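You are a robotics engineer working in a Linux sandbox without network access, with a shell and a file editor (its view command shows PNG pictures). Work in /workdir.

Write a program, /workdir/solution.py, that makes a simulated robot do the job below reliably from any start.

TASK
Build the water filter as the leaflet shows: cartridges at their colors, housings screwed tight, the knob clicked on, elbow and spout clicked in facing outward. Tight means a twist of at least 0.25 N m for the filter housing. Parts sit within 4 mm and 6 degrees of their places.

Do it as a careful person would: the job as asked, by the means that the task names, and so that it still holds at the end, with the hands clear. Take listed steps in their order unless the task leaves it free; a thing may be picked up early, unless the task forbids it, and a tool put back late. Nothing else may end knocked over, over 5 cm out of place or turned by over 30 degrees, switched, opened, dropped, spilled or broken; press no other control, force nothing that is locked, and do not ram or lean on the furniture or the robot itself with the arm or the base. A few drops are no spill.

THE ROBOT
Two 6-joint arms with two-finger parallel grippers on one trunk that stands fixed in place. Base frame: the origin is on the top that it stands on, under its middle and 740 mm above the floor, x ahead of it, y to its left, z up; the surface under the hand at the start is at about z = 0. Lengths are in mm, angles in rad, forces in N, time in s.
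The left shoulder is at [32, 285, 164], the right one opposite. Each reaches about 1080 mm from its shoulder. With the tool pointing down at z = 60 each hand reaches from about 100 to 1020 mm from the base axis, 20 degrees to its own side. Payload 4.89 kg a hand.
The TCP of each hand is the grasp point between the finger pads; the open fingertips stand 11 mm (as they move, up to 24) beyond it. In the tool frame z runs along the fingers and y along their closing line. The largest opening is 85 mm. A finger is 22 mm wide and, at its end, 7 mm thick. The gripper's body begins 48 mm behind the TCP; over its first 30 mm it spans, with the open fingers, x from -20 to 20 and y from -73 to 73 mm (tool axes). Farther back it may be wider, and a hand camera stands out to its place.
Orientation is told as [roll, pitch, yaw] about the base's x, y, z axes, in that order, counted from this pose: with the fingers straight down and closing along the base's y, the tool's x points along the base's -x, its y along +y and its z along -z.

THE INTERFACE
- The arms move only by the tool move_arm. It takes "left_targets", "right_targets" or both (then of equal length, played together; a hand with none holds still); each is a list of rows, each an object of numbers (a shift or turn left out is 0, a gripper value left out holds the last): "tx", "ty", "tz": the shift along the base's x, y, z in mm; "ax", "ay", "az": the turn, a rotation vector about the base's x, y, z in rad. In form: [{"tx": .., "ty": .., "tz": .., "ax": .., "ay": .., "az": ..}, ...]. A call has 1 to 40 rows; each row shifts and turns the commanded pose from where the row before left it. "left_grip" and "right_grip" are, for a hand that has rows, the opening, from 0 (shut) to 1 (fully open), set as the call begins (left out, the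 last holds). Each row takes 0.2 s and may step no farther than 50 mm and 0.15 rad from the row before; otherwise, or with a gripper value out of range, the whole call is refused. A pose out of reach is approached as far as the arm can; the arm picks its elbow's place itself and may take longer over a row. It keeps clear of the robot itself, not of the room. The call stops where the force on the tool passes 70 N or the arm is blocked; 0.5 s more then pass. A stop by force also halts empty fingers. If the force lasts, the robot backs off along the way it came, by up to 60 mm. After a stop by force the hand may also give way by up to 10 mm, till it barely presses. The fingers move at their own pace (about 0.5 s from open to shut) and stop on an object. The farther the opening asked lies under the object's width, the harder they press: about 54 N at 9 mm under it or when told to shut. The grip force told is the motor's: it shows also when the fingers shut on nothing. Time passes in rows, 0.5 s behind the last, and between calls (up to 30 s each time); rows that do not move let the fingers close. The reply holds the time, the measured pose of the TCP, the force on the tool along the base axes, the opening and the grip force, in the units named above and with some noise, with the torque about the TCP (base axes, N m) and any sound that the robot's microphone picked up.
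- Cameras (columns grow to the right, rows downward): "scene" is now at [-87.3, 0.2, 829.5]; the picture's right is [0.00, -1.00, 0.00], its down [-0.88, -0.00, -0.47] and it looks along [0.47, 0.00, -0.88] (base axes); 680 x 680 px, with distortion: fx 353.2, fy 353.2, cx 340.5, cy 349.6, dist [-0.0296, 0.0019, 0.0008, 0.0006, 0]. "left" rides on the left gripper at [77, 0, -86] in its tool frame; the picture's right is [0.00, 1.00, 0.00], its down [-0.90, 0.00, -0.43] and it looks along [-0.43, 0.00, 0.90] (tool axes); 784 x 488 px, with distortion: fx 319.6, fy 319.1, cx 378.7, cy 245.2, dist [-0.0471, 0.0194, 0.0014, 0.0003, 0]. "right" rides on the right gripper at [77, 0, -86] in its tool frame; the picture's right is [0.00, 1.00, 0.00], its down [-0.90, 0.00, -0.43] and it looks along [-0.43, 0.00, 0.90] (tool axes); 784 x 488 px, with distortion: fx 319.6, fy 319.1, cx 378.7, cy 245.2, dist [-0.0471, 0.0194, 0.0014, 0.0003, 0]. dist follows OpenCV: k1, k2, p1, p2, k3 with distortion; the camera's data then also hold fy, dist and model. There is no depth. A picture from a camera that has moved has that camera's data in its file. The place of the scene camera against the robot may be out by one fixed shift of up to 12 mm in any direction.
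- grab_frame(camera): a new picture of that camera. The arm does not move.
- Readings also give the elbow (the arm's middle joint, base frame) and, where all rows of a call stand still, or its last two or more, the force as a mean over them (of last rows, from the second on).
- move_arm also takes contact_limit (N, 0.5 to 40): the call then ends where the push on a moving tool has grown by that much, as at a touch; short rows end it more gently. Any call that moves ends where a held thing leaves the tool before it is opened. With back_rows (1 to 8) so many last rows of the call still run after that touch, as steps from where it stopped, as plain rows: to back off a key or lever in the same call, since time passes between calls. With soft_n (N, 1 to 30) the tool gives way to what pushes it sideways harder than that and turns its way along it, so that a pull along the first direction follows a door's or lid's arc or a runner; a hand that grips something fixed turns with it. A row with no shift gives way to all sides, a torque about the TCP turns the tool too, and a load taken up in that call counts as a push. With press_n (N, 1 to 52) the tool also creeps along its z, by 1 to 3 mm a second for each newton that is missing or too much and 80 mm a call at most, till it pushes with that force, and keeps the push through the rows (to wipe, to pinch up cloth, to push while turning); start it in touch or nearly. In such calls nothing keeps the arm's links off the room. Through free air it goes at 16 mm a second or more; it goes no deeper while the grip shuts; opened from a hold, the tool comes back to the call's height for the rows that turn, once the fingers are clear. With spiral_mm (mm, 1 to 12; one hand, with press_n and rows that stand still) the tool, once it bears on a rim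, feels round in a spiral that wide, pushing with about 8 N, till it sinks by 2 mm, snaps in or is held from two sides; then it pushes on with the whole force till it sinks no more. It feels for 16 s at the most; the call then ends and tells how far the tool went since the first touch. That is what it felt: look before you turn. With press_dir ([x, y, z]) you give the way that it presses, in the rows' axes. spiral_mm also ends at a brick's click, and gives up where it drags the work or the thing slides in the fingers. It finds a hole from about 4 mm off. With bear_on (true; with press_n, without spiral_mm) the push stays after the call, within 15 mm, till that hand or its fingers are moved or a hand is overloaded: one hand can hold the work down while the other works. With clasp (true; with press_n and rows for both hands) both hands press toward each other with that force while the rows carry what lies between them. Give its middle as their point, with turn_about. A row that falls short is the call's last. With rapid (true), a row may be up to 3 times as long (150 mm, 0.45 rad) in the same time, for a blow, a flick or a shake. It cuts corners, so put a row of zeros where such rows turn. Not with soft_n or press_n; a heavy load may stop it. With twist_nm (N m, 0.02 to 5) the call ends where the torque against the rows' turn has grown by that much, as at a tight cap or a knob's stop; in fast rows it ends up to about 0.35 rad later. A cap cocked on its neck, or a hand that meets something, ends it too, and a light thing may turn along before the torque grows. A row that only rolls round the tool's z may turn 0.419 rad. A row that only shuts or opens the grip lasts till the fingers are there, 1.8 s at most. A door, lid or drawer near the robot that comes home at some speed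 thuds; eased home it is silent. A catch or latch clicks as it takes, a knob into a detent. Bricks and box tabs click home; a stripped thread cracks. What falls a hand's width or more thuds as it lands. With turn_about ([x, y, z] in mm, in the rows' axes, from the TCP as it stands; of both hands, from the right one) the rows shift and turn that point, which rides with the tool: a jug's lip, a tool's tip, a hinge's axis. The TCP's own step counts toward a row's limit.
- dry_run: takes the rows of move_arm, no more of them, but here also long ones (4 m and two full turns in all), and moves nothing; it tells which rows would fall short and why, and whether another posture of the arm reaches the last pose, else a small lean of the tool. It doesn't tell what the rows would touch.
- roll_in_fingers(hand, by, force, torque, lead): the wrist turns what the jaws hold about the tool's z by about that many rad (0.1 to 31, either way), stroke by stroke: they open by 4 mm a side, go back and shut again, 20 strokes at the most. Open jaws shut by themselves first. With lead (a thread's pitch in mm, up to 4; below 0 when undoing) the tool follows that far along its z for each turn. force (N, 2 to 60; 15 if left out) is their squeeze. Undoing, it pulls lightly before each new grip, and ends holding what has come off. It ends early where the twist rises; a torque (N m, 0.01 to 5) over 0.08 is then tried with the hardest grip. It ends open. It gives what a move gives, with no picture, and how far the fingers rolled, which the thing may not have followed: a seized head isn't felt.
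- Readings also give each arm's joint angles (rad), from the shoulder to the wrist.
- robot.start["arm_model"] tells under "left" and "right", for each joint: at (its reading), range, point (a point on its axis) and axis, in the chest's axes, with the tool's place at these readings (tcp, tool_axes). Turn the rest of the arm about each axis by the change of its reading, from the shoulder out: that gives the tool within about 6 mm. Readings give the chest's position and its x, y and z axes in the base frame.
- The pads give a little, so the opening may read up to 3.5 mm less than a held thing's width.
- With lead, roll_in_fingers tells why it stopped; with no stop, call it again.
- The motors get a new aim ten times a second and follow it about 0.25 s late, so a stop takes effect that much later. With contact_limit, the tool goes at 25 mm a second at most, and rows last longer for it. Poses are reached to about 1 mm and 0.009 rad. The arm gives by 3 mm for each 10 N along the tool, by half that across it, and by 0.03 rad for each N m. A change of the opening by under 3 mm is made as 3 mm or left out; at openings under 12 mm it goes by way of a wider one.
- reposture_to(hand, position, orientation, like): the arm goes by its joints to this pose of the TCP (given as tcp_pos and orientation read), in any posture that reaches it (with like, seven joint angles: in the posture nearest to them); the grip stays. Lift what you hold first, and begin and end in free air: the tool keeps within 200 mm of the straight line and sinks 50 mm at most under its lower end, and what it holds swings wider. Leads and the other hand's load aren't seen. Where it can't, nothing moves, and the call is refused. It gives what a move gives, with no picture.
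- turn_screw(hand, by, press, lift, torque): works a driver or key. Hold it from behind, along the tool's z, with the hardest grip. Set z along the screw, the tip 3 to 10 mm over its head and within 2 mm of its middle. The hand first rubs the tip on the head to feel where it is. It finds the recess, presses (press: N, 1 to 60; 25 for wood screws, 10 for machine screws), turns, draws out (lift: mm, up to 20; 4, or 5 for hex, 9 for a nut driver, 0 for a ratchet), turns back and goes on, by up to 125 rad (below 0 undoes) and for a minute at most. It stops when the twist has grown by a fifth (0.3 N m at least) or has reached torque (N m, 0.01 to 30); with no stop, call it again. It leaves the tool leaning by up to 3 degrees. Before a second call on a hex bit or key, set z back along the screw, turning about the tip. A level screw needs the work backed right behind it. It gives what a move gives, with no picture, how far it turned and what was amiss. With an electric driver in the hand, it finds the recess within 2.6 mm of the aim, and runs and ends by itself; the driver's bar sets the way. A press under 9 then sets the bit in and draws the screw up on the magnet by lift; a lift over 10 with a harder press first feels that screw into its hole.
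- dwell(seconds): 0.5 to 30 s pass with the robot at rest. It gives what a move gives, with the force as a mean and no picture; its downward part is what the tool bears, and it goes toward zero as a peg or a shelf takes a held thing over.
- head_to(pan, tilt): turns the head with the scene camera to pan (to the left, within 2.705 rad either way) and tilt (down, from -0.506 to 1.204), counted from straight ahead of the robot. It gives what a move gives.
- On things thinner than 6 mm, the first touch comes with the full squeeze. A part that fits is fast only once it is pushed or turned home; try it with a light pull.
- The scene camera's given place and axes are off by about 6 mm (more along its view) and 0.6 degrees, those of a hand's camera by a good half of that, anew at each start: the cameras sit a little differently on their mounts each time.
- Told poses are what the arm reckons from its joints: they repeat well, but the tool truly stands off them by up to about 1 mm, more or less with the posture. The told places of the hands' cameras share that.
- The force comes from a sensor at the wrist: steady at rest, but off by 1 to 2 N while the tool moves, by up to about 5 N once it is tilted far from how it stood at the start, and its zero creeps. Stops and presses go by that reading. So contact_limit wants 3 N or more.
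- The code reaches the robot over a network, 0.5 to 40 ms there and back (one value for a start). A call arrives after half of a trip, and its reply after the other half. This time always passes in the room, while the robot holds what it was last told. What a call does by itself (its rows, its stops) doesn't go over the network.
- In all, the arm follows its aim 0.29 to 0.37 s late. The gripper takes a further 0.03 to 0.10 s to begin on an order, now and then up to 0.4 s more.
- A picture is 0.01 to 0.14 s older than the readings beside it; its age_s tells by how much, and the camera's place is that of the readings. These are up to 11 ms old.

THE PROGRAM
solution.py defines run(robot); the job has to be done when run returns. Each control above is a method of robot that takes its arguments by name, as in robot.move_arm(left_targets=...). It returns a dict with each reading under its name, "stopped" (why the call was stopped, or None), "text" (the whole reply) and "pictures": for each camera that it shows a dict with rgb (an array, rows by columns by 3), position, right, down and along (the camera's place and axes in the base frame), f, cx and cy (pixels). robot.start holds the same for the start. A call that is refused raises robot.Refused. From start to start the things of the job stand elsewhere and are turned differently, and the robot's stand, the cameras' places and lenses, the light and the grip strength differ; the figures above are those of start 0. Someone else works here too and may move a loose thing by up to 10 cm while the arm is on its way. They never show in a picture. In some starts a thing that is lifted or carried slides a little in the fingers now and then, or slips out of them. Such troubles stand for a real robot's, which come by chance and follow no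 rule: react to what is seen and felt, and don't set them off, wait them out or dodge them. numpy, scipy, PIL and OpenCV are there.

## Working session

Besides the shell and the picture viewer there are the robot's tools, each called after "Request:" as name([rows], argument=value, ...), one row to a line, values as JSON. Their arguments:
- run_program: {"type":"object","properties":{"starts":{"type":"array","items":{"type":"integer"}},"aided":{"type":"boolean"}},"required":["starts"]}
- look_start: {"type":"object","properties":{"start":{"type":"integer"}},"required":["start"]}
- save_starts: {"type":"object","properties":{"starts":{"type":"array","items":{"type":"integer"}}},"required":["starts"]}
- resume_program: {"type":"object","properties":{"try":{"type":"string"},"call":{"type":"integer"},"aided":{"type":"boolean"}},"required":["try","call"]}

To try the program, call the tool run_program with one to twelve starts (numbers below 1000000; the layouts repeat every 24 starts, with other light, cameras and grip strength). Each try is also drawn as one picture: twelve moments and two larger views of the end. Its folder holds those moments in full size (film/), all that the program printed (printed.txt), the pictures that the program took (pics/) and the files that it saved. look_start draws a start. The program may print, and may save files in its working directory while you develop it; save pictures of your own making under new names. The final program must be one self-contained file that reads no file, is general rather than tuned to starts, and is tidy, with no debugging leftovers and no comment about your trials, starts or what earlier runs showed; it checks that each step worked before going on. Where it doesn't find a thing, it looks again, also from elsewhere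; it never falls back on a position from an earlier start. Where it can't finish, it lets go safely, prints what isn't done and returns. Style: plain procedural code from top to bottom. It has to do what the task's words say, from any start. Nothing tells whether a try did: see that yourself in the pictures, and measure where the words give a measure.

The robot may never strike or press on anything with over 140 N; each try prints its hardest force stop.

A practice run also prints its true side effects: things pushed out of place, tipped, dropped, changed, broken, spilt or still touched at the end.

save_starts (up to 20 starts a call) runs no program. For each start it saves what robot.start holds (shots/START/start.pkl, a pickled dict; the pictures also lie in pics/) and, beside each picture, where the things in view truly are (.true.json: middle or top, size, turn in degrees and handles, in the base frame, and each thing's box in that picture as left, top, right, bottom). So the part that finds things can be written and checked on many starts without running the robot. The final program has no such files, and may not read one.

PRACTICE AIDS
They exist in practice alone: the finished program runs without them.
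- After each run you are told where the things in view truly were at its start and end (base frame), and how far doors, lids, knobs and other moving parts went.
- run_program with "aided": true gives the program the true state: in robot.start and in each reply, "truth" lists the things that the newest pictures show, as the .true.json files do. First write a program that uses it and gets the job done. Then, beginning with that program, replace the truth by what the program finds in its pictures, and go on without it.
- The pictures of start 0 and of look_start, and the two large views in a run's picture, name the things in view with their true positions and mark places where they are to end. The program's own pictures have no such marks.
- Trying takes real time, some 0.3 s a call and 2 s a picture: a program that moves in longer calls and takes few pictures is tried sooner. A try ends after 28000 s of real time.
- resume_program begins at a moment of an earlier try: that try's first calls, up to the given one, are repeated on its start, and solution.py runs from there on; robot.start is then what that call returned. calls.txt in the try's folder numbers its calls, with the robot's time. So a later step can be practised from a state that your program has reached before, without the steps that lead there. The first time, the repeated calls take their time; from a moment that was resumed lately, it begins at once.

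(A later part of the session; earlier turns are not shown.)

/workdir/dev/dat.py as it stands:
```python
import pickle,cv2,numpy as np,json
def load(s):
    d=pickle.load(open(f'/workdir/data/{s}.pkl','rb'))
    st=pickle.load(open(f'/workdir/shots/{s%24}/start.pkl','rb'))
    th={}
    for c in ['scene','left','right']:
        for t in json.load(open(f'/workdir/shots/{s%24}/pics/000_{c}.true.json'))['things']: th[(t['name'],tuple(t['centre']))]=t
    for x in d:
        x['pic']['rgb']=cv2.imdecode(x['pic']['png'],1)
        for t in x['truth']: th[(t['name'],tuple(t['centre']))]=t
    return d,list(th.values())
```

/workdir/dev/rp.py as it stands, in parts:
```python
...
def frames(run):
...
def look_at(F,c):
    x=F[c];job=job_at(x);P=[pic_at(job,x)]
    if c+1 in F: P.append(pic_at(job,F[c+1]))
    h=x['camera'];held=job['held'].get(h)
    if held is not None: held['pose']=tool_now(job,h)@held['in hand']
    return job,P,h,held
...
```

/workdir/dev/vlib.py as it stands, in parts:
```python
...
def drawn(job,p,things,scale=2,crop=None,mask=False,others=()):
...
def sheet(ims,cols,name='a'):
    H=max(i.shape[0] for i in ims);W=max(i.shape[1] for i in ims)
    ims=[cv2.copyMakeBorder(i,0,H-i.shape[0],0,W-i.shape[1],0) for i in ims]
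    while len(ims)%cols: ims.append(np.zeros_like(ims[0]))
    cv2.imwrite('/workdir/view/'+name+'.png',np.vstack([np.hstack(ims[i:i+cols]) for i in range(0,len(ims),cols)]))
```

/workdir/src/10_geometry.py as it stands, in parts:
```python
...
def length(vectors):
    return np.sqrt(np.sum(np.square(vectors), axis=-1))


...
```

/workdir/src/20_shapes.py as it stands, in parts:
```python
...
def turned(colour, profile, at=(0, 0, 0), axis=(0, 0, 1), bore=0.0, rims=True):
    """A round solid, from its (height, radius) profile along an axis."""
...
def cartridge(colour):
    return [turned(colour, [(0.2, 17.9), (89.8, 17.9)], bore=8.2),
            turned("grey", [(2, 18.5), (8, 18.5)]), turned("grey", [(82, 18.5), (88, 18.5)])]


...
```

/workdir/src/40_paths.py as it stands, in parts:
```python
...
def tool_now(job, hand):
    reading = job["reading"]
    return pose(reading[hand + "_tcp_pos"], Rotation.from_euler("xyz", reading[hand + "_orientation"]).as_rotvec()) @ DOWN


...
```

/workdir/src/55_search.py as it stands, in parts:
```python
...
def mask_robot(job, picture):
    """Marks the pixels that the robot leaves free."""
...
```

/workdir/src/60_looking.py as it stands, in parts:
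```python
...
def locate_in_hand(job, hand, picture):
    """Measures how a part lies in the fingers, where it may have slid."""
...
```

```bash
cd /workdir; cat src/70_grasps.py src/80_handling.py
```

```text
# ---------------------------------------------------------------- choosing how to take a part and where to put it

def new_hold(point, width, leans=(0,), turns=None, tilt=0.0, cost=0.0, gap=18.0, squeeze=11.0):
    """A way to hold a part: the point of it between the pads, and its width there.

    The tool leans from the part's axis (tilted for a piece that lies across it) and stands round it by
    the given angles, by any if there are none. The fingers open by the gap and shut by the squeeze.
    """
    return dict(frame=pose(point) @ pitch(tilt), width=width, leans=leans, turns=turns, cost=cost,
                opening=width + gap, shut=max(width - squeeze, 0))


LEANS = (0, 0.35, 0.6, 0.8, 1.0, 1.2, 1.4, 1.57, 1.8, 2.05, 2.35)
SQUARE = (np.pi / 2, -np.pi / 2)
# The holds by which parts are brought to the base.
GRIPS = {"elbow": [new_hold((8.8, 0, 33), 40, LEANS[2:], SQUARE)],
         "ring": [new_hold((0, 0, 2.5), 7.3, (0, 0.17, -0.17, 0.27, -0.27, 0.37, -0.37), gap=12.7)],
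         "housing": [new_hold((0, 0, 99), 53.6, LEANS)],
         "knob": [new_hold((0, 0, 16.5), 26.8, LEANS)],
         "spout": [new_hold((0, 0, 55), 16.8, LEANS[3:]), new_hold((0, 0, 72), 16.8, LEANS[3:], cost=1)]}
GRIPS.update({kind: [new_hold((0, 0, 71), 36.4, LEANS, squeeze=9)] for kind in CARTRIDGES})
# Further holds that will do to move a part out of a tight spot.
SPARE_GRIPS = {"elbow": [new_hold((0, 0, 22.5), 45, LEANS[3:], SQUARE, np.pi / 2, 1, gap=14),
                         new_hold((0, 0, 13), 22, LEANS[6:9], SQUARE, cost=2, gap=14)],
               "housing": [new_hold((0, 0, height), 51.6, LEANS[3:], cost=1) for height in (38, 70)],
               "spout": [new_hold((0, 0, 34), 16.8, LEANS[5:], cost=1, gap=12),
                         new_hold((0, 0, 108), 8, LEANS[5:], cost=2, gap=14),
                         new_hold((33, 0, 156), 8, LEANS[5:], SQUARE, np.pi / 2, 3, gap=14)]}
SPARE_GRIPS.update({kind: [new_hold((0, 0, 45), 35.8, LEANS[3:], cost=1, squeeze=9)] for kind in CARTRIDGES})
# The holds from above on parts that stand on the base.
TOP_GRIPS = {"elbow": new_hold((0, 0, 33), 22, turns=(0,)), "housing": new_hold((0, 0, 104), 53.6),
             "spout": new_hold((-3, 0, 106), 8, turns=(0,), gap=20)}
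# The heights over the table at which a part's foot first meets the base or what is on it, is let go, and ends.
SEATS = {"elbow": (SOCKET_TOP, 35.5, 32), "ring": (PEG_TOP, 60.8, DECK), "housing": (140, 44.5, 35),
         "knob": (STEM_TOP, 32.5, DECK), "spout": (SOCKET_TOP, 35.5, 32)}
SEATS.update({kind: (PEG_TOP, 50, 50) for kind in CARTRIDGES})
RING_WALL, PAD_HALF, PAD_DEPTH = 23.3, 11.0, 13.0
HOVER, STAND_OFF, LIFT = 8.0, 90.0, 35.0
LEAST_ROOM, GOOD_ROOM, BEST_MERIT, FAIR_MERIT = 2.0, 7.0, 8.6, 7.0


def grasps(job, thing, hold):
    """The tool poses that take a thing by a hold, and how awkward each is."""
    frame, tip = thing["pose"] @ hold["frame"], fingertip(hold["width"])
    turns = circle(16) - heading(frame[:3, 0]) if hold["turns"] is None else hold["turns"]
    if abs(frame[2, 2]) < 0.7:
        upward = heading(frame[2, :3])
        turns = [upward for turn in turns if abs(wrapped(turn - upward)) < 0.35][:1]
    # A ring overhangs its rest, and is pinched where it lies on it.
    for rest in job["things"]:
        if (thing["kind"], rest["kind"]) == ("ring", "rest") and frame[2, 3] > 11.5 and not thing["leans"]:
            turns = heading(rest["pose"][:3, 1]) - heading(frame[:3, 0]) + circle(2)
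    turn, lean, flip = np.array(list(itertools.product(turns, hold["leans"], circle(2)))).reshape(-1, 3).T
    if not len(turn):
        return np.zeros((0, 4, 4)), turn
    if thing["kind"] == "ring":
        # Its wall is pinched by the very tips; by their lower end if the tool leans.
        leaning = frame @ spin(turn) @ pose((0, RING_WALL, 0)) @ pitch(lean) @ pose(np.outer(np.sign(lean), (-7.5, 0, 0)))
        return backed(leaning @ DOWN @ spin(flip), tip - 1.5), 40 * np.abs(lean)

    # A thin part is held near the pads' lower corner, which has to stay over the table.
    tools, height = frame @ spin(turn) @ pitch(lean) @ DOWN @ spin(flip), frame[2, 3] - 1.5
    across, along = np.abs(tools[:, 2, 0]) + 1e-6, np.abs(tools[:, 2, 2]) + 1e-6
    inset = np.minimum(height / 2 / across, PAD_HALF)
    depth = np.minimum((height - inset * across) / along, PAD_DEPTH)
    tools = tools @ pose(np.c_[(PAD_HALF - inset) * np.sign(tools[:, 2, 0]), 0 * depth, depth - tip])
    costs = hold["cost"] + 6 * (1 + tools[:, 2, 2]) + 2.5 * ((flip == 0) & (lean > 0.5))
    return tools[tools[:, 2, 2] < -0.33], costs[tools[:, 2, 2] < -0.33]


def room_along(job, hand, stations, opening, load=NO_LOAD, skip=()):
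    """The least room on short ways. Each station holds one tool pose for each way."""
    joints = joints_for(hand, np.stack(stations, axis=1))
    smooth = np.all(np.abs(np.diff(joints, axis=1)) < 1.2, axis=(1, 2))
    rooms = np.full(len(joints), -FAR)
    each = room(job, hand, joints[smooth].reshape(-1, 6), opening, load, skip, at_table=True)
    rooms[smooth] = each.reshape(-1, len(stations)).min(axis=1)
    return rooms


def room_to_take(job, hand, thing, tools, hold):
    """The room for coming to tool poses along the fingers, and for lifting from there."""
    if thing["kind"] == "ring":
        tools = backed(tools, 16)
    stations = [backed(tools, distance) for distance in (STAND_OFF, 55, 25, 0)]
    return np.minimum(room_along(job, hand, stations, hold["opening"]),
                      room_along(job, hand, [tools, raised(tools, LIFT)], hold["width"], skip=[thing]))


def merit_of(rooms, costs):
    return np.where(rooms < LEAST_ROOM, -np.inf, np.minimum(rooms, GOOD_ROOM) + 0.05 * rooms - costs)


def seats_at(job, kind, site):
    """Where a part may be let go at a site on the base: its poses, their costs, and from how high it is lowered."""
    first_touch, height, _ = SEATS[kind]
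    turns = wrapped(circle(24))
    costs = np.zeros(len(turns))
    if kind in FACING:
        turns, costs = turns + FACING[kind], 0.8 * np.abs(turns)
    return dict(poses=job["base"]["pose"] @ pose(site + (height,)) @ spin(turns), costs=costs,
                rise=first_touch + HOVER - height)


def place_merits(job, hand, held, places):
    """How good each of the places is for a part that lies so in the hand."""
    tools, opening = places["poses"] @ inverse(held["in hand"]), held["hold"]["opening"]
    load = load_spheres(held)
    # Only what stands out from a part's axis could meet its neighbours; a ring is let go close beside the peg.
    outer = load[length(carried(inverse(held["in hand"]), load[:, :3])[:, :2]) > 30]
    skip = [job["base"]] if held["kind"] == "ring" else []
    rooms = room_along(job, hand, [tools], opening, outer, skip)
    fit = (rooms >= LEAST_ROOM) & (tools[:, 2, 2] < 0.1)
    leaving = [backed(tools[fit], distance) for distance in (0, 30, 60, STAND_OFF)]
    coming = [raised(tools[fit], places["rise"] + height) for height in (0, LIFT)]
    rooms[~fit] = -FAR
    rooms[fit] = np.minimum.reduce([rooms[fit], room_along(job, hand, leaving, opening, skip=skip),
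                                    room_along(job, hand, coming, held["hold"]["width"], load, skip) + 4])
    return merit_of(rooms, places["costs"] + 6 * (1 + tools[:, 2, 2]))


def picks_of(job, things, holds):
    """All ways to take one of the things by one of the holds, the best first."""
    picks = []
    for hand, thing, hold in itertools.product(SIDE, things, holds):
        tools, costs = grasps(job, thing, hold)
        merits = merit_of(room_to_take(job, hand, thing, tools, hold), costs - SIDE[hand] * thing["pose"][1, 3] / 400)
        picks += [dict(merit=merit, hand=hand, thing=thing, hold=hold, tool=tool)
                  for merit, tool in zip(merits, tools) if merit > -np.inf]
    return sorted(picks, key=lambda pick: -pick["merit"])


def as_held(pick):
    return dict(pick["thing"], hold=pick["hold"], **{"in hand": inverse(pick["tool"]) @ pick["thing"]["pose"]})


def plan_move(job, picks, places):
    """The best of the picks for bringing its part to one of the places (or None), and the merit of both.

    The places keep their merits, for parts that lie alike in the hand.
    """
    best, plan, weighed = -np.inf, None, places.setdefault("weighed", {})
    for pick in picks:
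        if pick["merit"] + BEST_MERIT < best:
            break
        held = as_held(pick)
        lie = held["in hand"][:3]
        alike = pick["hand"], *lie[:, 2].round(1), *lie[:, 3].round(-1), *lie[:, 0].round(1) * (held["kind"] in FACING)
        if alike not in weighed:
            weighed[alike] = place_merits(job, pick["hand"], held, places).max()
        if pick["merit"] + weighed[alike] > best:
            best, plan = pick["merit"] + weighed[alike], pick
    return plan, best


def free_places(job, kind):
    """Poses in which a part could rest on clear spots of the table."""
    spots = table_grid((200, -440), (560, 441), 20).reshape(-1, 3)
    clearance = gaps_to(job["things"], np.insert(spots + 15 * UP, 3, 0, axis=1), far=130.0)
    merits, poses = clearance - 0.08 * length(spots - (380, 0, 0)), []
    for _ in range(3):
        spot = spots[np.argmax(merits)]
        merits[length(spots - spot) < 150] = -np.inf
        for way in RESTING[kind][-1:] if kind == "ring" else RESTING[kind][:2]:
            centred = shifted(way, carried(way, middle_of(SHAPES[kind]))[0] * (-1, -1, 0))
            poses += list(pose(spot) @ spin(circle(8)) @ centred)
    return dict(poses=np.array(poses), costs=np.zeros(len(poses)), rise=20.0)


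def better_places(job, later, kind, seats):
    """Free places, each costing what it lacks for bringing a part from there to the seats when the job is as later."""
    places = free_places(job, kind)
    for i, place in enumerate(places["poses"]):
        picks = picks_of(later, [new_thing(kind, place)], GRIPS[kind])
        places["costs"][i] = 2 * BEST_MERIT - plan_move(later, picks, seats)[1]
    return places


def plan_stroke(job, hold, turn):
    """The hand and tool pose that turn the newest part on the base farthest toward a turn, and how far."""
    part, without = newest_part(job), with_parts(job, job["parts"][:-1])
    angles = np.linspace(0, turn, int(abs(turn) / 0.25) + 2)
    swept = (part["pose"] @ spin(angles) @ inverse(part["pose"]))[:, None] @ grasps(job, part, hold)[0]
    strokes = []
    for hand in SIDE:
        stations = [backed(swept, distance).reshape(-1, 4, 4) for distance in (0, 45, STAND_OFF)]
        rooms = room_along(without, hand, stations, hold["opening"]).reshape(swept.shape[:2])
        rooms[1:][np.abs(np.diff(joints_for(hand, swept)[..., 5], axis=0)) > 1] = -FAR
        merits = merit_of(np.minimum.accumulate(rooms), 2 * (hand != job["working hand"]) - 6 * np.abs(angles)[:, None])
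        far, start = np.unravel_index(np.argmax(merits), merits.shape)
        strokes.append((merits.max(), hand, swept[0, start], angles[far]))
    merit, *stroke = max(strokes, key=lambda stroke: stroke[0])
    if merit == -np.inf:
        raise RuntimeError("no hand gets at the %s from above" % part["kind"])
    return stroke


# ---------------------------------------------------------------- taking parts and putting them down

def feel_way(job, hand, goal, step=1.2, limit=5):
    """Goes slowly toward a pose until something is touched. Tells how far short of it the tool is."""
    move(job, hand, [goal], step, contact_limit=limit)
    log("  feel", (tool_now(job, hand) - goal)[:3, 3], job["reading"][hand + "_force"], (job["reading"]["stopped"] or "")[:40])
    return length((tool_now(job, hand) - goal)[:3, 3])


def come_near(job, hand, tool, opening):
    grip(job, hand, opening)
    travel(job, hand, backed(tool, STAND_OFF))


def let_go(job, hand, opening):
    grip(job, hand, opening)
    job["held"][hand] = None
    go_straight(job, hand, backed(job["aim"][hand], STAND_OFF), within=5)


def grasp_like(job, thing, hold, tool):
    """The tool pose for a hold that is like one planned before the thing was measured anew; None if none is."""
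    tools = [other for other in grasps(job, thing, hold)[0] if apart(other, tool) < 15]
    return min(tools, key=lambda other: apart(other, tool), default=None)


def close_on(job, hand, kind, hold, tool):
    """Comes to a tool pose along the fingers and shuts them on a part."""
    if kind == "ring":
        # It only stays between fingertips that are just clear of what it lies on.
        go_straight(job, hand, backed(tool, 7), within=0.8)
        short = feel_way(job, hand, backed(tool, -5), 0.4, 3.5) - 5
        go_straight(job, hand, raised(tool_now(job, hand), 0.9), within=0.35)
    else:
        go_straight(job, hand, backed(tool, 32), within=0.8)
        short = feel_way(job, hand, tool, 3)
    if short > 3:
        raise RuntimeError("something is in the way to the " + kind)
    width = grip(job, hand, hold["shut"])
    log("  closed", kind, width, job["reading"][hand + "_finger_force"])
    if abs(width - hold["width"]) > 3.5:
        raise RuntimeError("the fingers missed the " + kind)


def fetch(job, things, holds, places):
    """Takes up the one of the things that can best be brought to one of the places. Gives the hand."""
    for _ in range(4):
        pick = plan_move(job, picks_of(job, things, holds), places)[0]
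        if pick is None:
            break
        hand, thing, hold = pick["hand"], pick["thing"], pick["hold"]
        log("fetch", thing["kind"], hand, thing["pose"][:3, 3], "lie", as_held(pick)["in hand"][:3, 2], "merit", round(pick["merit"], 1))
        come_near(job, hand, pick["tool"], hold["opening"])
        locate(job, look(job, hand, wide=True), thing)
        tool = grasp_like(job, thing, hold, pick["tool"])
        if tool is not None and room_to_take(job, hand, thing, tool[None], hold)[0] > 0.5:
            close_on(job, hand, thing["kind"], hold, tool)
            thing.update(as_held(dict(pick, tool=tool)), leans=False)
            job["held"][hand], job["things"] = thing, besides(job["things"], thing)
            go_straight(job, hand, raised(tool, LIFT), step=8)
            return hand
    raise RuntimeError("there is no way to take the " + things[0]["kind"])


def still_holds(job, hand):
    held = job["held"][hand]
    return held is not None and abs(job["reading"][hand + "_gripper_width"] - held["hold"]["width"]) < 4


def carry_over(job, hand, places):
    """Carries the held part over the best of the places, and gives that place."""
    held = job["held"][hand]
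    merits = place_merits(job, hand, held, places)
    if merits.max() == -np.inf:
        raise RuntimeError("there is no room to put down the " + held["kind"])
    place = places["poses"][np.argmax(merits)]
    travel(job, hand, raised(place, places["rise"] + LIFT) @ inverse(held["in hand"]))
    if not still_holds(job, hand):
        raise RuntimeError("the %s has slipped out" % held["kind"])
    return place


def put_on_table(job, hand, places):
    held, place = job["held"][hand], carry_over(job, hand, places)
    locate_in_hand(job, hand, look(job, hand)[0])
    go_straight(job, hand, raised(place, 15) @ inverse(held["in hand"]))
    feel_way(job, hand, raised(place, -3) @ inverse(held["in hand"]), 0.7, 3.5)
    held["pose"] = place
    job["things"].append(held)
    let_go(job, hand, held["hold"]["opening"])


def line_up(job, hand, site, height):
    """Holds the part upright over a site, its foot at a height. False if that is not near where it is."""
    held = job["held"][hand]
    for _ in range(4):
        locate_in_hand(job, hand, look(job, hand)[0])
        seat = levelled(held["pose"], held["pose"][2, 3])
        seat[:2, 3] = carried(job["base"]["pose"], (*site, 0))[0, :2]
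        if apart(seat @ inverse(held["in hand"]), tool_now(job, hand)) > 15:
            return False
        seat[2, 3] = height
        miss = apart(seat, held["pose"])
        log("  line up", (seat - held["pose"])[:3, 3])
        go_straight(job, hand, seat @ inverse(held["in hand"]), within=0.5, step=8)
        if miss < (1.2 if held["kind"] == "ring" else 2.5):
            break
    return True


def put_on_base(job, hand, site):
    """Lowers the held part to its site. Where it meets a rim, it is raised and tried a little to one side."""
    held = job["held"][hand]
    kind, (first_touch, height, end_height) = held["kind"], SEATS[held["kind"]]
    carry_over(job, hand, seats_at(job, kind, site))
    for aside in [(0, 0), (0, 0)] + list(1.4 * np.c_[np.cos(2 * circle(7)), np.sin(2 * circle(7))]):
        if not line_up(job, hand, np.add(site, aside), first_touch + HOVER):
            carry_over(job, hand, seats_at(job, kind, site))
            continue
        hover = job["aim"][hand]
        if feel_way(job, hand, raised(hover, height - first_touch - HOVER), 1.0, 14 if kind in FACING else 8) < 3:
            if kind != "ring" or line_up(job, hand, site, height):
                break
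        go_straight(job, hand, hover, step=5)
    else:
        raise RuntimeError("the %s does not go into its place" % kind)
    turn = heading((inverse(job["base"]["pose"]) @ held["pose"])[:3, 0])
    set_parts(job, job["parts"] + [(kind, pose(site + (end_height if kind == "ring" else height,), (0, 0, turn)))])
    let_go(job, hand, 13 if kind == "ring" else held["hold"]["opening"])


def get_clear(job):
    """Puts down what the working hand holds, opens it and draws it back from whatever it is at."""
    hand = job["working hand"]
    if still_holds(job, hand):
        try:
            feel_way(job, hand, raised(tool_now(job, hand), 20), 4, 15)
            put_on_table(job, hand, free_places(job, job["held"][hand]["kind"]))
        except (RuntimeError, job["robot"].Refused):
            feel_way(job, hand, raised(tool_now(job, hand), -tool_now(job, hand)[2, 3]), 2)
    job["held"][hand] = None
    grip(job, hand, min(job["reading"][hand + "_gripper_width"] + 14, FULL_OPENING))
    for _ in range(3):
        if room(job, hand, joints_now(job, hand)[None], job["opening"][hand])[0] < 25 and tool_now(job, hand)[2, 3] < 200:
            feel_way(job, hand, backed(tool_now(job, hand), 30), 5, 15)
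```

```bash
cd /workdir; cat src/90_steps.py dev/shim.py dev/rp.py dev/r2.py dev/r3.py; ls runs | tail -5; nproc; free -m
```

```text
# ---------------------------------------------------------------- fastening the parts

TIGHT_TWIST, LEAST_TWIST = 0.6, 0.42


def come_over(job, hold, turn=0.0):
    """Brings a hand over the newest part and measures that. Gives the hand, its pose for the hold and how far it can turn."""
    for _ in range(3):
        hand, tool, reach = plan_stroke(job, hold, turn)
        come_near(job, hand, tool, hold["opening"])
        inspect(job, hand)
        tool = grasp_like(job, newest_part(job), hold, tool)
        if tool is not None:
            return hand, tool, reach
    raise RuntimeError("the %s does not stay where it is" % job["parts"][-1][0])


def turn_part(job, hand, angle, step, **options):
    """Turns the hand with the newest part about that part's axis. Tells why it was stopped, if it was."""
    axes, before = newest_part(job)["pose"], tool_now(job, hand)
    angles = np.linspace(0, angle, int(abs(angle) / step) + 2)
    goals = axes @ spin(np.r_[angles[1:], angle, angle]) @ inverse(axes) @ job["aim"][hand]
    stopped = move(job, hand, goals, **options)
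    reseat(job, job["parts"][-1][1] @ spin(turn_between(before, tool_now(job, hand))[2]))
    log("  turn", round(angle, 2), (tool_now(job, hand) - before)[:3, 3], job["reading"][hand + "_force"], job["reading"][hand + "_torque"], (stopped or "")[:40])
    return stopped


def touch_top(job):
    """Sets shut fingertips on the top of the newest part. Gives the hand and how far the TCP is over the part's foot."""
    top = bounds(SHAPES[job["parts"][-1][0]])[1][2]
    hand, tool, _ = come_over(job, new_hold((0, 0, top + PAD_DEPTH), 0, gap=0))
    go_straight(job, hand, backed(tool, 14), within=0.8)
    feel_way(job, hand, backed(tool, -14), 0.8)
    return hand, top + fingertip(0)


def settle_ring(job):
    """Looks whether the newest ring lies flat round its boss. If not, fingertips spread it off the boss's top and press it down."""
    for _ in range(4):
        found = inspect(job, job["working hand"])
        if found[2, 3] < DECK + 2.5 and found[2, 2] > np.cos(0.16):
            return
        reseat(job, levelled(job["parts"][-1][1], DECK) @ spin(heading(found[:3, 2]) - heading(job["parts"][-1][1][:3, 0])))
        hand, tool, _ = come_over(job, new_hold((0, 0, 50), 47, turns=SQUARE[:1], gap=0))
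        over_boss = raised(tool, BOSS_TOP + 1 + fingertip(22) - tool[2, 3])
        if found[2, 3] + RING_WALL * length(found[:2, 2]) > BOSS_TOP - 3:
            grip(job, hand, 16)
            go_straight(job, hand, raised(over_boss, 25), within=0.6)
            feel_way(job, hand, over_boss)
            grip(job, hand, 30)
        go_straight(job, hand, raised(over_boss, 15), within=0.6)
        grip(job, hand, 47)
        feel_way(job, hand, raised(tool, DECK + 5.5 + fingertip(47) - tool[2, 3]), limit=10)
        let_go(job, hand, 47)
    raise RuntimeError("a ring does not lie flat")


def facing_error(job):
    kind, seat = job["parts"][-1]
    return wrapped(FACING[kind] - heading(seat[:3, 0]))


def turn_outward(job):
    kind = job["parts"][-1][0]
    hold = TOP_GRIPS[kind]
    for _ in range(6):
        hand, tool, reach = come_over(job, hold, facing_error(job))
        log("facing", round(57.3 * facing_error(job), 1), round(57.3 * reach))
        if abs(facing_error(job)) < 0.03:
            return
        close_on(job, hand, kind, hold, tool)
        turn_part(job, hand, np.clip(facing_error(job), -abs(reach) - 0.05, abs(reach) + 0.05), 0.1, twist_nm=0.3)
        let_go(job, hand, hold["opening"])
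    raise RuntimeError("the %s does not turn outward" % kind)


def click_in(job):
    """Turns the newest part outward if it has a facing, and presses it ever harder until it is heard to snap."""
    kind = job["parts"][-1][0]
    if kind in FACING:
        turn_outward(job)
    if kind == "spout":
        hand, tool, _ = come_over(job, TOP_GRIPS[kind])
        close_on(job, hand, kind, TOP_GRIPS[kind], tool)
        over_foot = tool[2, 3] - job["parts"][-1][1][2, 3]
    else:
        hand, over_foot = touch_top(job)
    for force in 20, 35, 50:
        move(job, hand, [job["aim"][hand]] * 10, press_n=force)
        snapped = "heard: snap" in job["reading"]["text"]
        foot = tool_now(job, hand)[2, 3] - over_foot
        log("press", force, snapped, round(foot, 2), job["reading"][hand + "_force"])
        if snapped:
            break
    let_go(job, hand, TOP_GRIPS[kind]["opening"] if kind == "spout" else 0)
    if not snapped and foot > SEATS[kind][2] + 0.8:
        raise RuntimeError("the %s does not click in" % kind)
    reseat(job, levelled(job["parts"][-1][1], SEATS[kind][2]))
    inspect(job, hand)
    if kind in FACING and abs(facing_error(job)) > 0.09:
        print("The %s faces %.0f degrees aside." % (kind, np.degrees(facing_error(job))))


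def screw_stroke(job, turn):
    """Turns the housing as far as one hold allows, pressing lightly. Tells whether its twist rose."""
    hold = TOP_GRIPS["housing"]
    hand, tool, reach = come_over(job, hold, turn)
    close_on(job, hand, "housing", hold, tool)
    stopped = turn_part(job, hand, reach, 0.1, press_n=8, twist_nm=0.15 if turn < 0 else 1.0)
    seat = job["parts"][-1][1]
    height = seat[2, 3] + tool_now(job, hand)[2, 3] - tool[2, 3]
    reseat(job, levelled(seat, np.clip(height, SEATS["housing"][2], SEATS["housing"][1])))
    let_go(job, hand, hold["opening"])
    return bool(stopped)


def screw_tight(job):
    """Screws the housing down clockwise, makes sure that it is at the deck, and tightens it in small steps."""
    for _ in range(14):
        if screw_stroke(job, -6.0):
            hand, over_foot = touch_top(job)
            foot = tool_now(job, hand)[2, 3] - over_foot
            log("housing foot", round(foot, 2))
            let_go(job, hand, 0)
            reseat(job, levelled(job["parts"][-1][1], foot))
            if foot < SEATS["housing"][2] + 2.5:
                break
            # It has caught askew.
            screw_stroke(job, 3.0)
    else:
        raise RuntimeError("the housing does not screw down")
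    hold = TOP_GRIPS["housing"]
    hand, tool, reach = come_over(job, hold, -0.8)
    at_rest, twist = job["reading"][hand + "_torque"][2], 0.0
    close_on(job, hand, "housing", hold, tool)
    for _ in range(int(-reach / 0.02)):
        turn_part(job, hand, -0.02, 0.03, press_n=16)
        twist = max(twist, job["reading"][hand + "_torque"][2] - at_rest)
        if twist > TIGHT_TWIST:
            break
    let_go(job, hand, hold["opening"])
    if twist < LEAST_TWIST:
        raise RuntimeError("the housing does not get tight")


# ---------------------------------------------------------------- the job

STEPS = ([("elbow", INLET)] + [("ring", boss) for boss in BOSSES] + list(zip(CARTRIDGES, BOSSES))
         + [("housing", boss) for boss in BOSSES] + [("knob", STEM), ("spout", OUTLET)])


def things_like(job, kind):
    return [thing for thing in job["things"] if thing["kind"] == kind]


def make_way(job):
    """Moves each part to a better spot now that could not be brought well to the base when its turn comes."""
    parts, gone = list(job["parts"]), []
    for kind, site in STEPS[len(parts):]:
        later = with_parts(job, parts, gone)
        things, seats = things_like(later, kind), seats_at(later, kind, site)
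        pick, merit = plan_move(later, picks_of(later, things, GRIPS[kind]), seats)
        gone.append(pick and pick["thing"])
        if merit < FAIR_MERIT:
            holds, places = GRIPS[kind] + SPARE_GRIPS.get(kind, []), better_places(job, later, kind, seats)
            if plan_move(job, picks_of(job, things, holds), places)[1] > merit + 3:
                log("shift", kind, merit)
                hand = fetch(job, things, holds, places)
                gone[-1] = job["held"][hand]
                put_on_table(job, hand, places)
        parts.append((kind, pose(site + (SEATS[kind][2],)) @ spin(FACING.get(kind, 0))))


def new_job(robot):
    job = dict(robot=robot, reading=robot.start, things=[], base=new_thing("base"), parts=[], calibrated=False, surveys=0,
               mounts={camera: pose() for camera in ("scene", *SIDE)}, tints={}, held=dict.fromkeys(SIDE))
    job["opening"] = {hand: robot.start[hand + "_gripper_width"] for hand in SIDE}
    job["aim"] = {hand: tool_now(job, hand) for hand in SIDE}
    # Until the table has been seen: where there may be walls and the leaflet.
    job["walls"] = [new_thing("walls", solids=[block("", (775, -2000, -100), (2000, 2000, 2000)),
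                                               block("", (-500, 640, -100), (2000, 2000, 2000)),
                                               block("", (600, -400, 0), (800, 400, 270))])]
    job["self margin"], job["working hand"] = 10, "left"
    return job


def run(robot):
    job, done = new_job(robot), 0
    watch(job)
    for _ in range(8):
        try:
            survey(job)
            make_way(job)
            for kind, site in STEPS[done:]:
                log("== step", done, kind, job["reading"]["t"])
                if len(job["parts"]) == done:
                    hand = fetch(job, things_like(job, kind), GRIPS[kind], seats_at(job, kind, site))
                    put_on_base(job, hand, site)
                if kind == "ring":
                    settle_ring(job)
                elif kind in CARTRIDGES:
                    inspect(job, job["working hand"])
                elif kind == "housing":
                    screw_tight(job)
                else:
                    click_in(job)
                done += 1
            break
        except (RuntimeError, robot.Refused) as trouble:
            print("Trouble: %s. Looking again." % trouble)
            log("TROUBLE", trouble, job["reading"]["text"][-300:])
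            get_clear(job)
    for hand in job["working hand"], OTHER[job["working hand"]]:
        try:
            park(job, hand)
        except (RuntimeError, robot.Refused) as trouble:
            print("The %s arm stays where it is: %s." % (hand, trouble))
    print("Not done: " + ", ".join(kind for kind, _ in STEPS[done:]) if STEPS[done:] else "The filter is built.")


np.set_printoptions(precision=2, suppress=True, linewidth=250)
import pickle, time
DEV = dict(calls=0, truth={}, t0=time.time())
def log(*a):
    with open('log.txt', 'a') as f: print('%4d' % DEV['calls'], *a, file=f)
    if DEV.get('job') and str(a[0]).startswith(('== step', 'TROUBLE', 'fetch')):
        pickle.dump({k: v for k, v in DEV['job'].items() if k not in ('robot', 'reading')}, open('job%d.pkl' % DEV['calls'], 'wb'))
class Watched:
    def __init__(s, r): s.r = r; s.Refused = r.Refused; s.start = r.start
    def __getattr__(s, n):
        def f(**k):
            DEV['calls'] += 1
            r = getattr(s.r, n)(**k)
            for t in r.get('truth') or []: DEV['truth'].setdefault(t['name'], {})[t.get('id', tuple(t['centre']))] = t
            if n == 'grab_frame':
                p = dict(r['pictures'][k['camera']]); p.pop('rgb')
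                with open('frames.pkl', 'ab') as g: pickle.dump(dict(call=DEV['calls'], camera=k['camera'], pic=p, truth=r.get('truth'), before={a: b for a, b in DEV['job']['reading'].items() if a not in ('pictures', 'truth', 'text', 'arm_model')}, job={a: DEV['job'][a] for a in ('mounts', 'tints', 'parts', 'held', 'base')}, things=[(t['kind'], t['pose']) for t in DEV['job']['things']]), g)
            if 'heard' in r.get('text', ''): log('   HEARD', r['text'][r['text'].index('heard'):][:60].replace('\n', ' '))
            return r
        return f
def watch(job):
    DEV['job'] = job; job['robot'] = Watched(job['robot'])
exec(open('/workdir/dev/vlib.py').read())
import os,copy
def frames(run):
    run=glob.glob('/workdir/runs/%s*'%run)[0];F=[]
    with open(run+'/frames.pkl','rb') as f:
        while True:
            try: x=pickle.load(f)
            except EOFError: break
            x['run']=run;F.append(x)
    names=sorted((int(n.split('_')[0]),n) for n in os.listdir(run+'/pics') if n.endswith('.png') and not n.startswith('000'))
    for x,(i,n) in zip(F,names): x['file']=run+'/pics/'+n;assert x['camera'] in n,(x['call'],n)
    return {x['call']:x for x in F}
def job_at(x):
    job=fakejob();job.update(copy.deepcopy(x['job']));job['reading']=x['before']
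    job['things']=[job['base'] if k=='base' else new_thing(k,p) for k,p in x['things'] if k!='unseen']
    job['table']=np.array([0,-600.]),np.array([740,600.])
    return job
def pic_at(job,x):
    return read_picture(job,x['camera'],dict(x['pic'],rgb=cv2.imread(x['file'])[:,:,::-1].copy()))
def look_at(F,c):
    x=F[c];job=job_at(x);P=[pic_at(job,x)]
    if c+1 in F: P.append(pic_at(job,F[c+1]))
    h=x['camera'];held=job['held'].get(h)
    if held is not None: held['pose']=tool_now(job,h)@held['in hand']
    return job,P,h,held
def truth_of(x,name): return [t for t in x['truth'] or [] if name in t['name']]
exec(open('/workdir/dev/rp.py').read())
def log(*a): print(*a)
F=frames(sys.argv[1]);lo,hi=int(sys.argv[2]),int(sys.argv[3]);last=-99
for c in F:
    x=F[c]
    if lo<=c<=hi and x['camera']!='scene' and x['job']['held'][x['camera']] is not None and c-last>int(sys.argv[4]):
        last=c;job,P,h,held=look_at(F,c);t0=time.time();print(c,held['kind'][:7],end=' ');locate_in_hand(job,h,P[0])
print(time.time()-t0)
exec(open('/workdir/dev/rp.py').read())
F=frames('036');C=[]
for c in 313,330,385,420,498,506,525,529:
    if c not in F or F[c]['camera']=='scene': continue
    job,P,h,held=look_at(F,c);locate_in_hand(job,h,P[0]);p=P[0];p=dict(p, robot=p["robot"][length(p["robot"][:, :3] - tool_now(job,h)[:3, 3]) < 100]);mask_robot(job,p)
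    C.append((job,p,held,[]))
def shape(x):
    return [turned('white', [(0, x[0]), (90, x[0])], bore=x[1]),turned("grey", [(x[2], x[4]), (x[3], x[4])]), turned("grey", [(90-x[3], x[4]), (90-x[2], x[4])])]
def score(x):
    S=shape(x);T=np.array([fit_outline(job,[p],dict(u,solids=S),np.array([1,1,1,.02,.02,.02]),reaches=(4,3,2,2),others=O)[:,0] for job,p,u,O in C]);score.T=T;return T[:,0].sum()/T[:,1].sum()
x=np.array([18.2,7.4,2,8,18.5]);b=score(x);print(b)
for step in .4,.2,.1:
    for i in range(len(x)):
        for sg in 1,-1:
            while True:
                y=x.copy();y[i]+=sg*step
                c=score(y)
                if c>b: x,b=y,c
                else: break
    score(x);print(x,b,score.T[:,0]/score.T[:,1],score.T[:,1],flush=True)
035_start22
035_start23
036_start18
037_start18
038_start18
2
               total        used        free      shared  buff/cache   available
Mem:            3984         241        3831          13          71        3743
Swap:              0           0           0
```

```bash
cd /workdir; python3 - <<'E'
import re
s=open('src/20_shapes.py').read()
s=s.replace('''    return [turned(colour, [(0.2, 17.9), (89.8, 17.9)], bore=8.2),
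            turned("grey", [(2, 18.5), (8, 18.5)]), turned("grey", [(82, 18.5), (88, 18.5)])]''','''    return [turned(colour, [(0, 18.15), (90, 18.15)], bore=8.6),
            turned("grey", [(1.6, 18.35), (8.2, 18.35)]), turned("grey", [(81.8, 18.35), (88.4, 18.35)])]''')
open('src/20_shapes.py','w').write(s)
E
cat dev/vlib.py dev/load.py; OMP_NUM_THREADS=1 python3 dev/r2.py 036 0 1000 8
```

```text
exec(open('/workdir/dev/load.py').read())
sys.path.insert(0,'/workdir/dev')
from dat import load
import time
KIND={'water filter base':'base','seal ring':'ring','white filter cartridge':'white cartridge','black filter cartridge':'black cartridge','green filter cartridge':'green cartridge','filter housing':'housing','inlet elbow':'elbow','flow knob':'knob','filter spout':'spout','water filter leaflet':'leaflet','spout holder':'holder','seal rest':'rest'}
def fakejob():
    job=dict(things=[],walls=[],opening=dict(left=85,right=85),held=dict(left=None,right=None),mounts={c:pose() for c in('scene','left','right')},tints={})
    job['self margin']=10
    return job
def pics_of(job,d):
    out=[]
    for x in d:
        job['reading']=x['before'];p=read_picture(job,x['camera'],x['pic']);p['tag']=x['tag'];p['reading']=x['before'];out.append(p)
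    return out
def truth_pose(t):
    k=KIND[t['name']];c=t['centre']
    if k=='leaflet': return pose(c[:2]+[0],(0,0,D(t['yaw'])))@pose((0,-96,4.7),(-.524,0,0))
    return pose(c[:2]+[t['foot_top_z'][0]],(0,0,D(t['yaw'])))
def drawn(job,p,things,scale=2,crop=None,mask=False,others=()):
    im=np.clip(p['smooth'][:,:,::-1]*1.3,0,255).astype(np.uint8)
    if mask: im[~p['free']]=im[~p['free']]//2+np.uint8([60,0,60])
    im=cv2.resize(im,None,fx=scale,fy=scale,interpolation=cv2.INTER_CUBIC);U=[]
    for t in things:
        P,q,n,w=match_outline(job,p,t,[o for o in others if o is not t],2)
        u=pixels_of(p,carried(inverse(camera_pose(job,p))@t['pose'],P));r=((u-q)*n).sum(1);U.append(u)
        for a,b,c in zip(u,r,w): cv2.circle(im,tuple((((a+.5)*scale-.5)*16).astype(int).tolist()),14,(255,80,0) if c<.2 else (0,255,0) if abs(b)<.6 else (0,0,255),-1,cv2.LINE_AA,4)
    if crop:
        U=np.vstack(U);c=((U.min(0)+U.max(0))/2*scale).astype(int) if len(U) else np.array([0,0])
        im=cv2.getRectSubPix(im,crop,(float(c[0]),float(c[1])))
    return im
def sheet(ims,cols,name='a'):
    H=max(i.shape[0] for i in ims);W=max(i.shape[1] for i in ims)
    ims=[cv2.copyMakeBorder(i,0,H-i.shape[0],0,W-i.shape[1],0) for i in ims]
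    while len(ims)%cols: ims.append(np.zeros_like(ims[0]))
    cv2.imwrite('/workdir/view/'+name+'.png',np.vstack([np.hstack(ims[i:i+cols]) for i in range(0,len(ims),cols)]))
import glob,sys,pickle
for _f in sorted(glob.glob('/workdir/src/*.py')): exec(compile(open(_f).read(),_f,'exec'))
np.set_printoptions(precision=2, suppress=True, linewidth=170)
D=np.radians
def log(*a): pass
45 elbow   held [0.61 0.62] [ 0.61  0.9   1.22 -1.62  0.06 -1.59] [0.67 1.54 1.27 1.46 0.19 1.03]
55 elbow   held [0.65 0.64] [-0.    0.15  0.03  0.33  0.07  0.29] [-0.14  0.3   0.1   0.83  0.41  0.46]
69 elbow   held [0.65 0.66] [ 0.12 -0.16  0.12  0.15  0.05  0.08] [ 0.03 -0.17  0.2   0.13  0.27  0.02]
78 elbow   held [0.65 0.65] [ 0.02  0.25 -0.07  0.05  0.03  0.03] [ 0.02  0.29 -0.11  0.15  0.16  0.06]
89 elbow   held [0.67 0.65] [ 0.14  0.18  0.02 -0.03  0.02 -0.01] [ 0.24  0.3  -0.15  0.49  0.11  0.28]
103 elbow   held [0.39 0.6 ] [ 0.03  0.4  -0.64  2.01 -0.01  1.74] [-2.48  0.26 -1.95  1.43  0.91  1.27]
115 elbow   held [0.37 0.61] [-0.08 -0.25 -0.24  0.78  0.03  0.66] [-1.76 -0.21 -2.31  2.04 -0.39  2.22]
129 elbow   held [0.37 0.59] [-0.   -0.15  0.5  -1.37  0.05 -1.33] [-1.57  0.05 -1.7   0.49 -0.68  0.55]
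142 elbow   held [0.36 0.59] [ 0.13 -0.24  0.18  0.01  0.02 -0.06] [-1.27 -0.17 -2.19  1.56 -0.46  1.66]
153 elbow   held [0.38 0.59] [0.28 0.1  0.19 0.29 0.01 0.28] [-1.27  0.2  -2.04  1.32 -0.2   1.31]
163 elbow   held [0.39 0.61] [ 0.07 -0.09  0.19 -0.14  0.02 -0.12] [-1.51  0.03 -1.99  1.55 -0.44  1.7 ]
214 ring   held [0.76 0.74] [-0.39  1.02 -0.09  0.08 -0.11 -0.  ] [-0.37  1.   -0.1  -0.07 -0.91  0.07]
241 ring   held [0.77 0.73] [-1.49  0.71 -0.73 -0.11  0.06 -1.43] [-2.02  0.39 -2.15 -0.02  1.08 -4.36]
253 ring   held [0.79 0.7 ] [ 1.53 -0.23  0.19 -0.03  0.01  3.28] [-1.26  0.04  1.76  0.07 -1.29 -1.2 ]
280 ring   held [0.72 0.46] [-0.73  1.04 -0.03  0.09 -0.05  1.14] [ 1.12  0.21  2.1   0.19 -2.94 -5.16]
290 ring   held [0.74 0.73] [ 0.21 -0.25  0.03  0.14 -0.1   0.02] [-1.02  0.03 -1.31  0.08  0.21  5.46]
313 white c   held [0.39 0.53] [ 1.37  0.    0.84  0.34  0.17 -0.23] [ 2.2  -0.59  1.03  0.05 -0.23  0.15]
325 white c   held [0.43 0.44] [ 0.18 -0.12  0.02 -0.09 -0.09  0.78] [-0.06 -0.4   0.45 -0.25 -0.06  2.  ]
350 black c   held [0.21 0.29] [ 0.09 -0.51 -0.19  1.63  0.09  3.88] [ 3.71 -1.06 17.39 -0.05 -1.67 -1.56]
361 black c   held [0.29 0.53] [-0.03  0.04 -0.09  0.09  0.17 -0.1 ] [ 6.97 -0.51 -2.85  0.05 -8.42  1.02]
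372 black c   held [0.31 0.28] [-0.09  0.07 -0.07 -0.03  0.03 -0.  ] [  5.66  -0.8   -0.95  -0.59 -10.21  -0.66]
385 black c   held [0.29 0.53] [ 0.14  0.14  0.03 -0.06  0.02  0.03] [ 6.96 -0.57 -2.52 -1.21 -8.65 -1.33]
398 black c   held [0.32 0.52] [ 0.14 -0.34  0.03  0.01 -0.01 -0.  ] [ 7.   -0.97 -2.58 -0.34 -8.73  0.46]
409 black c   held [0.31 0.53] [ 0.11 -0.27 -0.    0.08 -0.05 -0.05] [ 6.98 -0.93 -2.66 -0.08 -8.78  0.92]
420 black c   held [0.32 0.55] [ 0.05 -0.33  0.02  0.05 -0.1  -0.02] [ 6.77 -0.96 -2.48 -0.21 -8.77  0.69]
434 black c   held [0.32 0.31] [ 0.03  0.12 -0.04  0.05  0.12 -0.08] [  5.29  -0.75  -0.45  -0.57 -10.06  -0.9 ]
448 black c   held [0.33 0.28] [ 0.01  0.22 -0.1   0.09  0.02 -0.12] [  5.24  -0.84  -0.51  -0.29 -10.19   0.04]
466 black c   held [0.31 0.3 ] [ 0.04 -0.01 -0.04 -0.01 -0.03  0.  ] [  5.34  -1.02  -0.76  -1.12 -10.09  -1.26]
498 black c   held [0.52 0.32] [-0.07 -0.83  0.18 -0.11 -0.11 -2.74] [-1.08 -0.92  1.21 -0.16 -0.74  0.44]
525 green c   held [0.34 0.31] [ 0.34 -0.96  0.31  1.13  0.1   1.51] [-6.15 -0.59  3.73  0.27  9.43 -0.06]
547 housing   held [0.53 0.6 ] [ 1.03 -0.57  0.95 -0.27 -0.02  5.36] [-0.26 -0.69  2.47 -0.3   0.53  0.18]
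556 housing   held [0.65 0.63] [ 0.01  0.09  0.11 -0.08 -0.08 -7.4 ] [-1.54 -0.15  1.38 -0.16  0.47  0.95]
647 housing   held [0.62 0.83] [ 0.94 -0.7   0.85  0.68 -0.27  1.49] [ 0.67 -0.86  2.83 -0.15  0.32  1.16]
659 housing   held [0.7  0.82] [-0.03 -0.21  0.45 -0.94  0.29  0.03] [-0.46 -0.45  1.12 -0.34  1.06  0.62]
755 housing   held [0.6  0.78] [ 1.22 -1.17 -0.22 -1.16  0.69 -1.16] [ 1.92 -1.42  0.77  0.99  0.13  0.94]
765 housing   held [0.78 0.76] [ 0.56 -0.24  0.8   0.08 -0.63  0.12] [ 0.33 -0.2   1.3  -0.72 -0.47 -0.59]
866 knob   held [0.46 0.48] [ 0.59 -0.7   0.56 -0.    0.06  4.71] [-2.61 -1.18  3.34 -0.13  9.23 -0.03]
0.2314767837524414
```

```bash
cd /workdir; cat > dev/r4.py <<'E'
exec(open('/workdir/dev/rp.py').read())
def log(*a): print(*a)
F=frames(sys.argv[1]);ims=[]
for c in map(int,sys.argv[2:]):
    job,P,h,held=look_at(F,c);locate_in_hand(job,h,P[0]);p=P[0]
    p=dict(p, robot=p["robot"][length(p["robot"][:, :3] - tool_now(job,h)[:3, 3]) < 100]);mask_robot(job,p)
    ims.append(drawn(job,p,[held],2,(760,640),mask=True))
sheet(ims,2)
E
OMP_NUM_THREADS=1 python3 dev/r4.py 036 313 350 525 547
```

```text
  held [0.39 0.53] [ 1.37  0.    0.84  0.34  0.17 -0.23] [ 2.2  -0.59  1.03  0.05 -0.23  0.15]
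  held [0.21 0.29] [ 0.09 -0.51 -0.19  1.63  0.09  3.88] [ 3.71 -1.06 17.39 -0.05 -1.67 -1.56]
  held [0.34 0.31] [ 0.34 -0.96  0.31  1.13  0.1   1.51] [-6.15 -0.59  3.73  0.27  9.43 -0.06]
  held [0.53 0.6 ] [ 1.03 -0.57  0.95 -0.27 -0.02  5.36] [-0.26 -0.69  2.47 -0.3   0.53  0.18]
```

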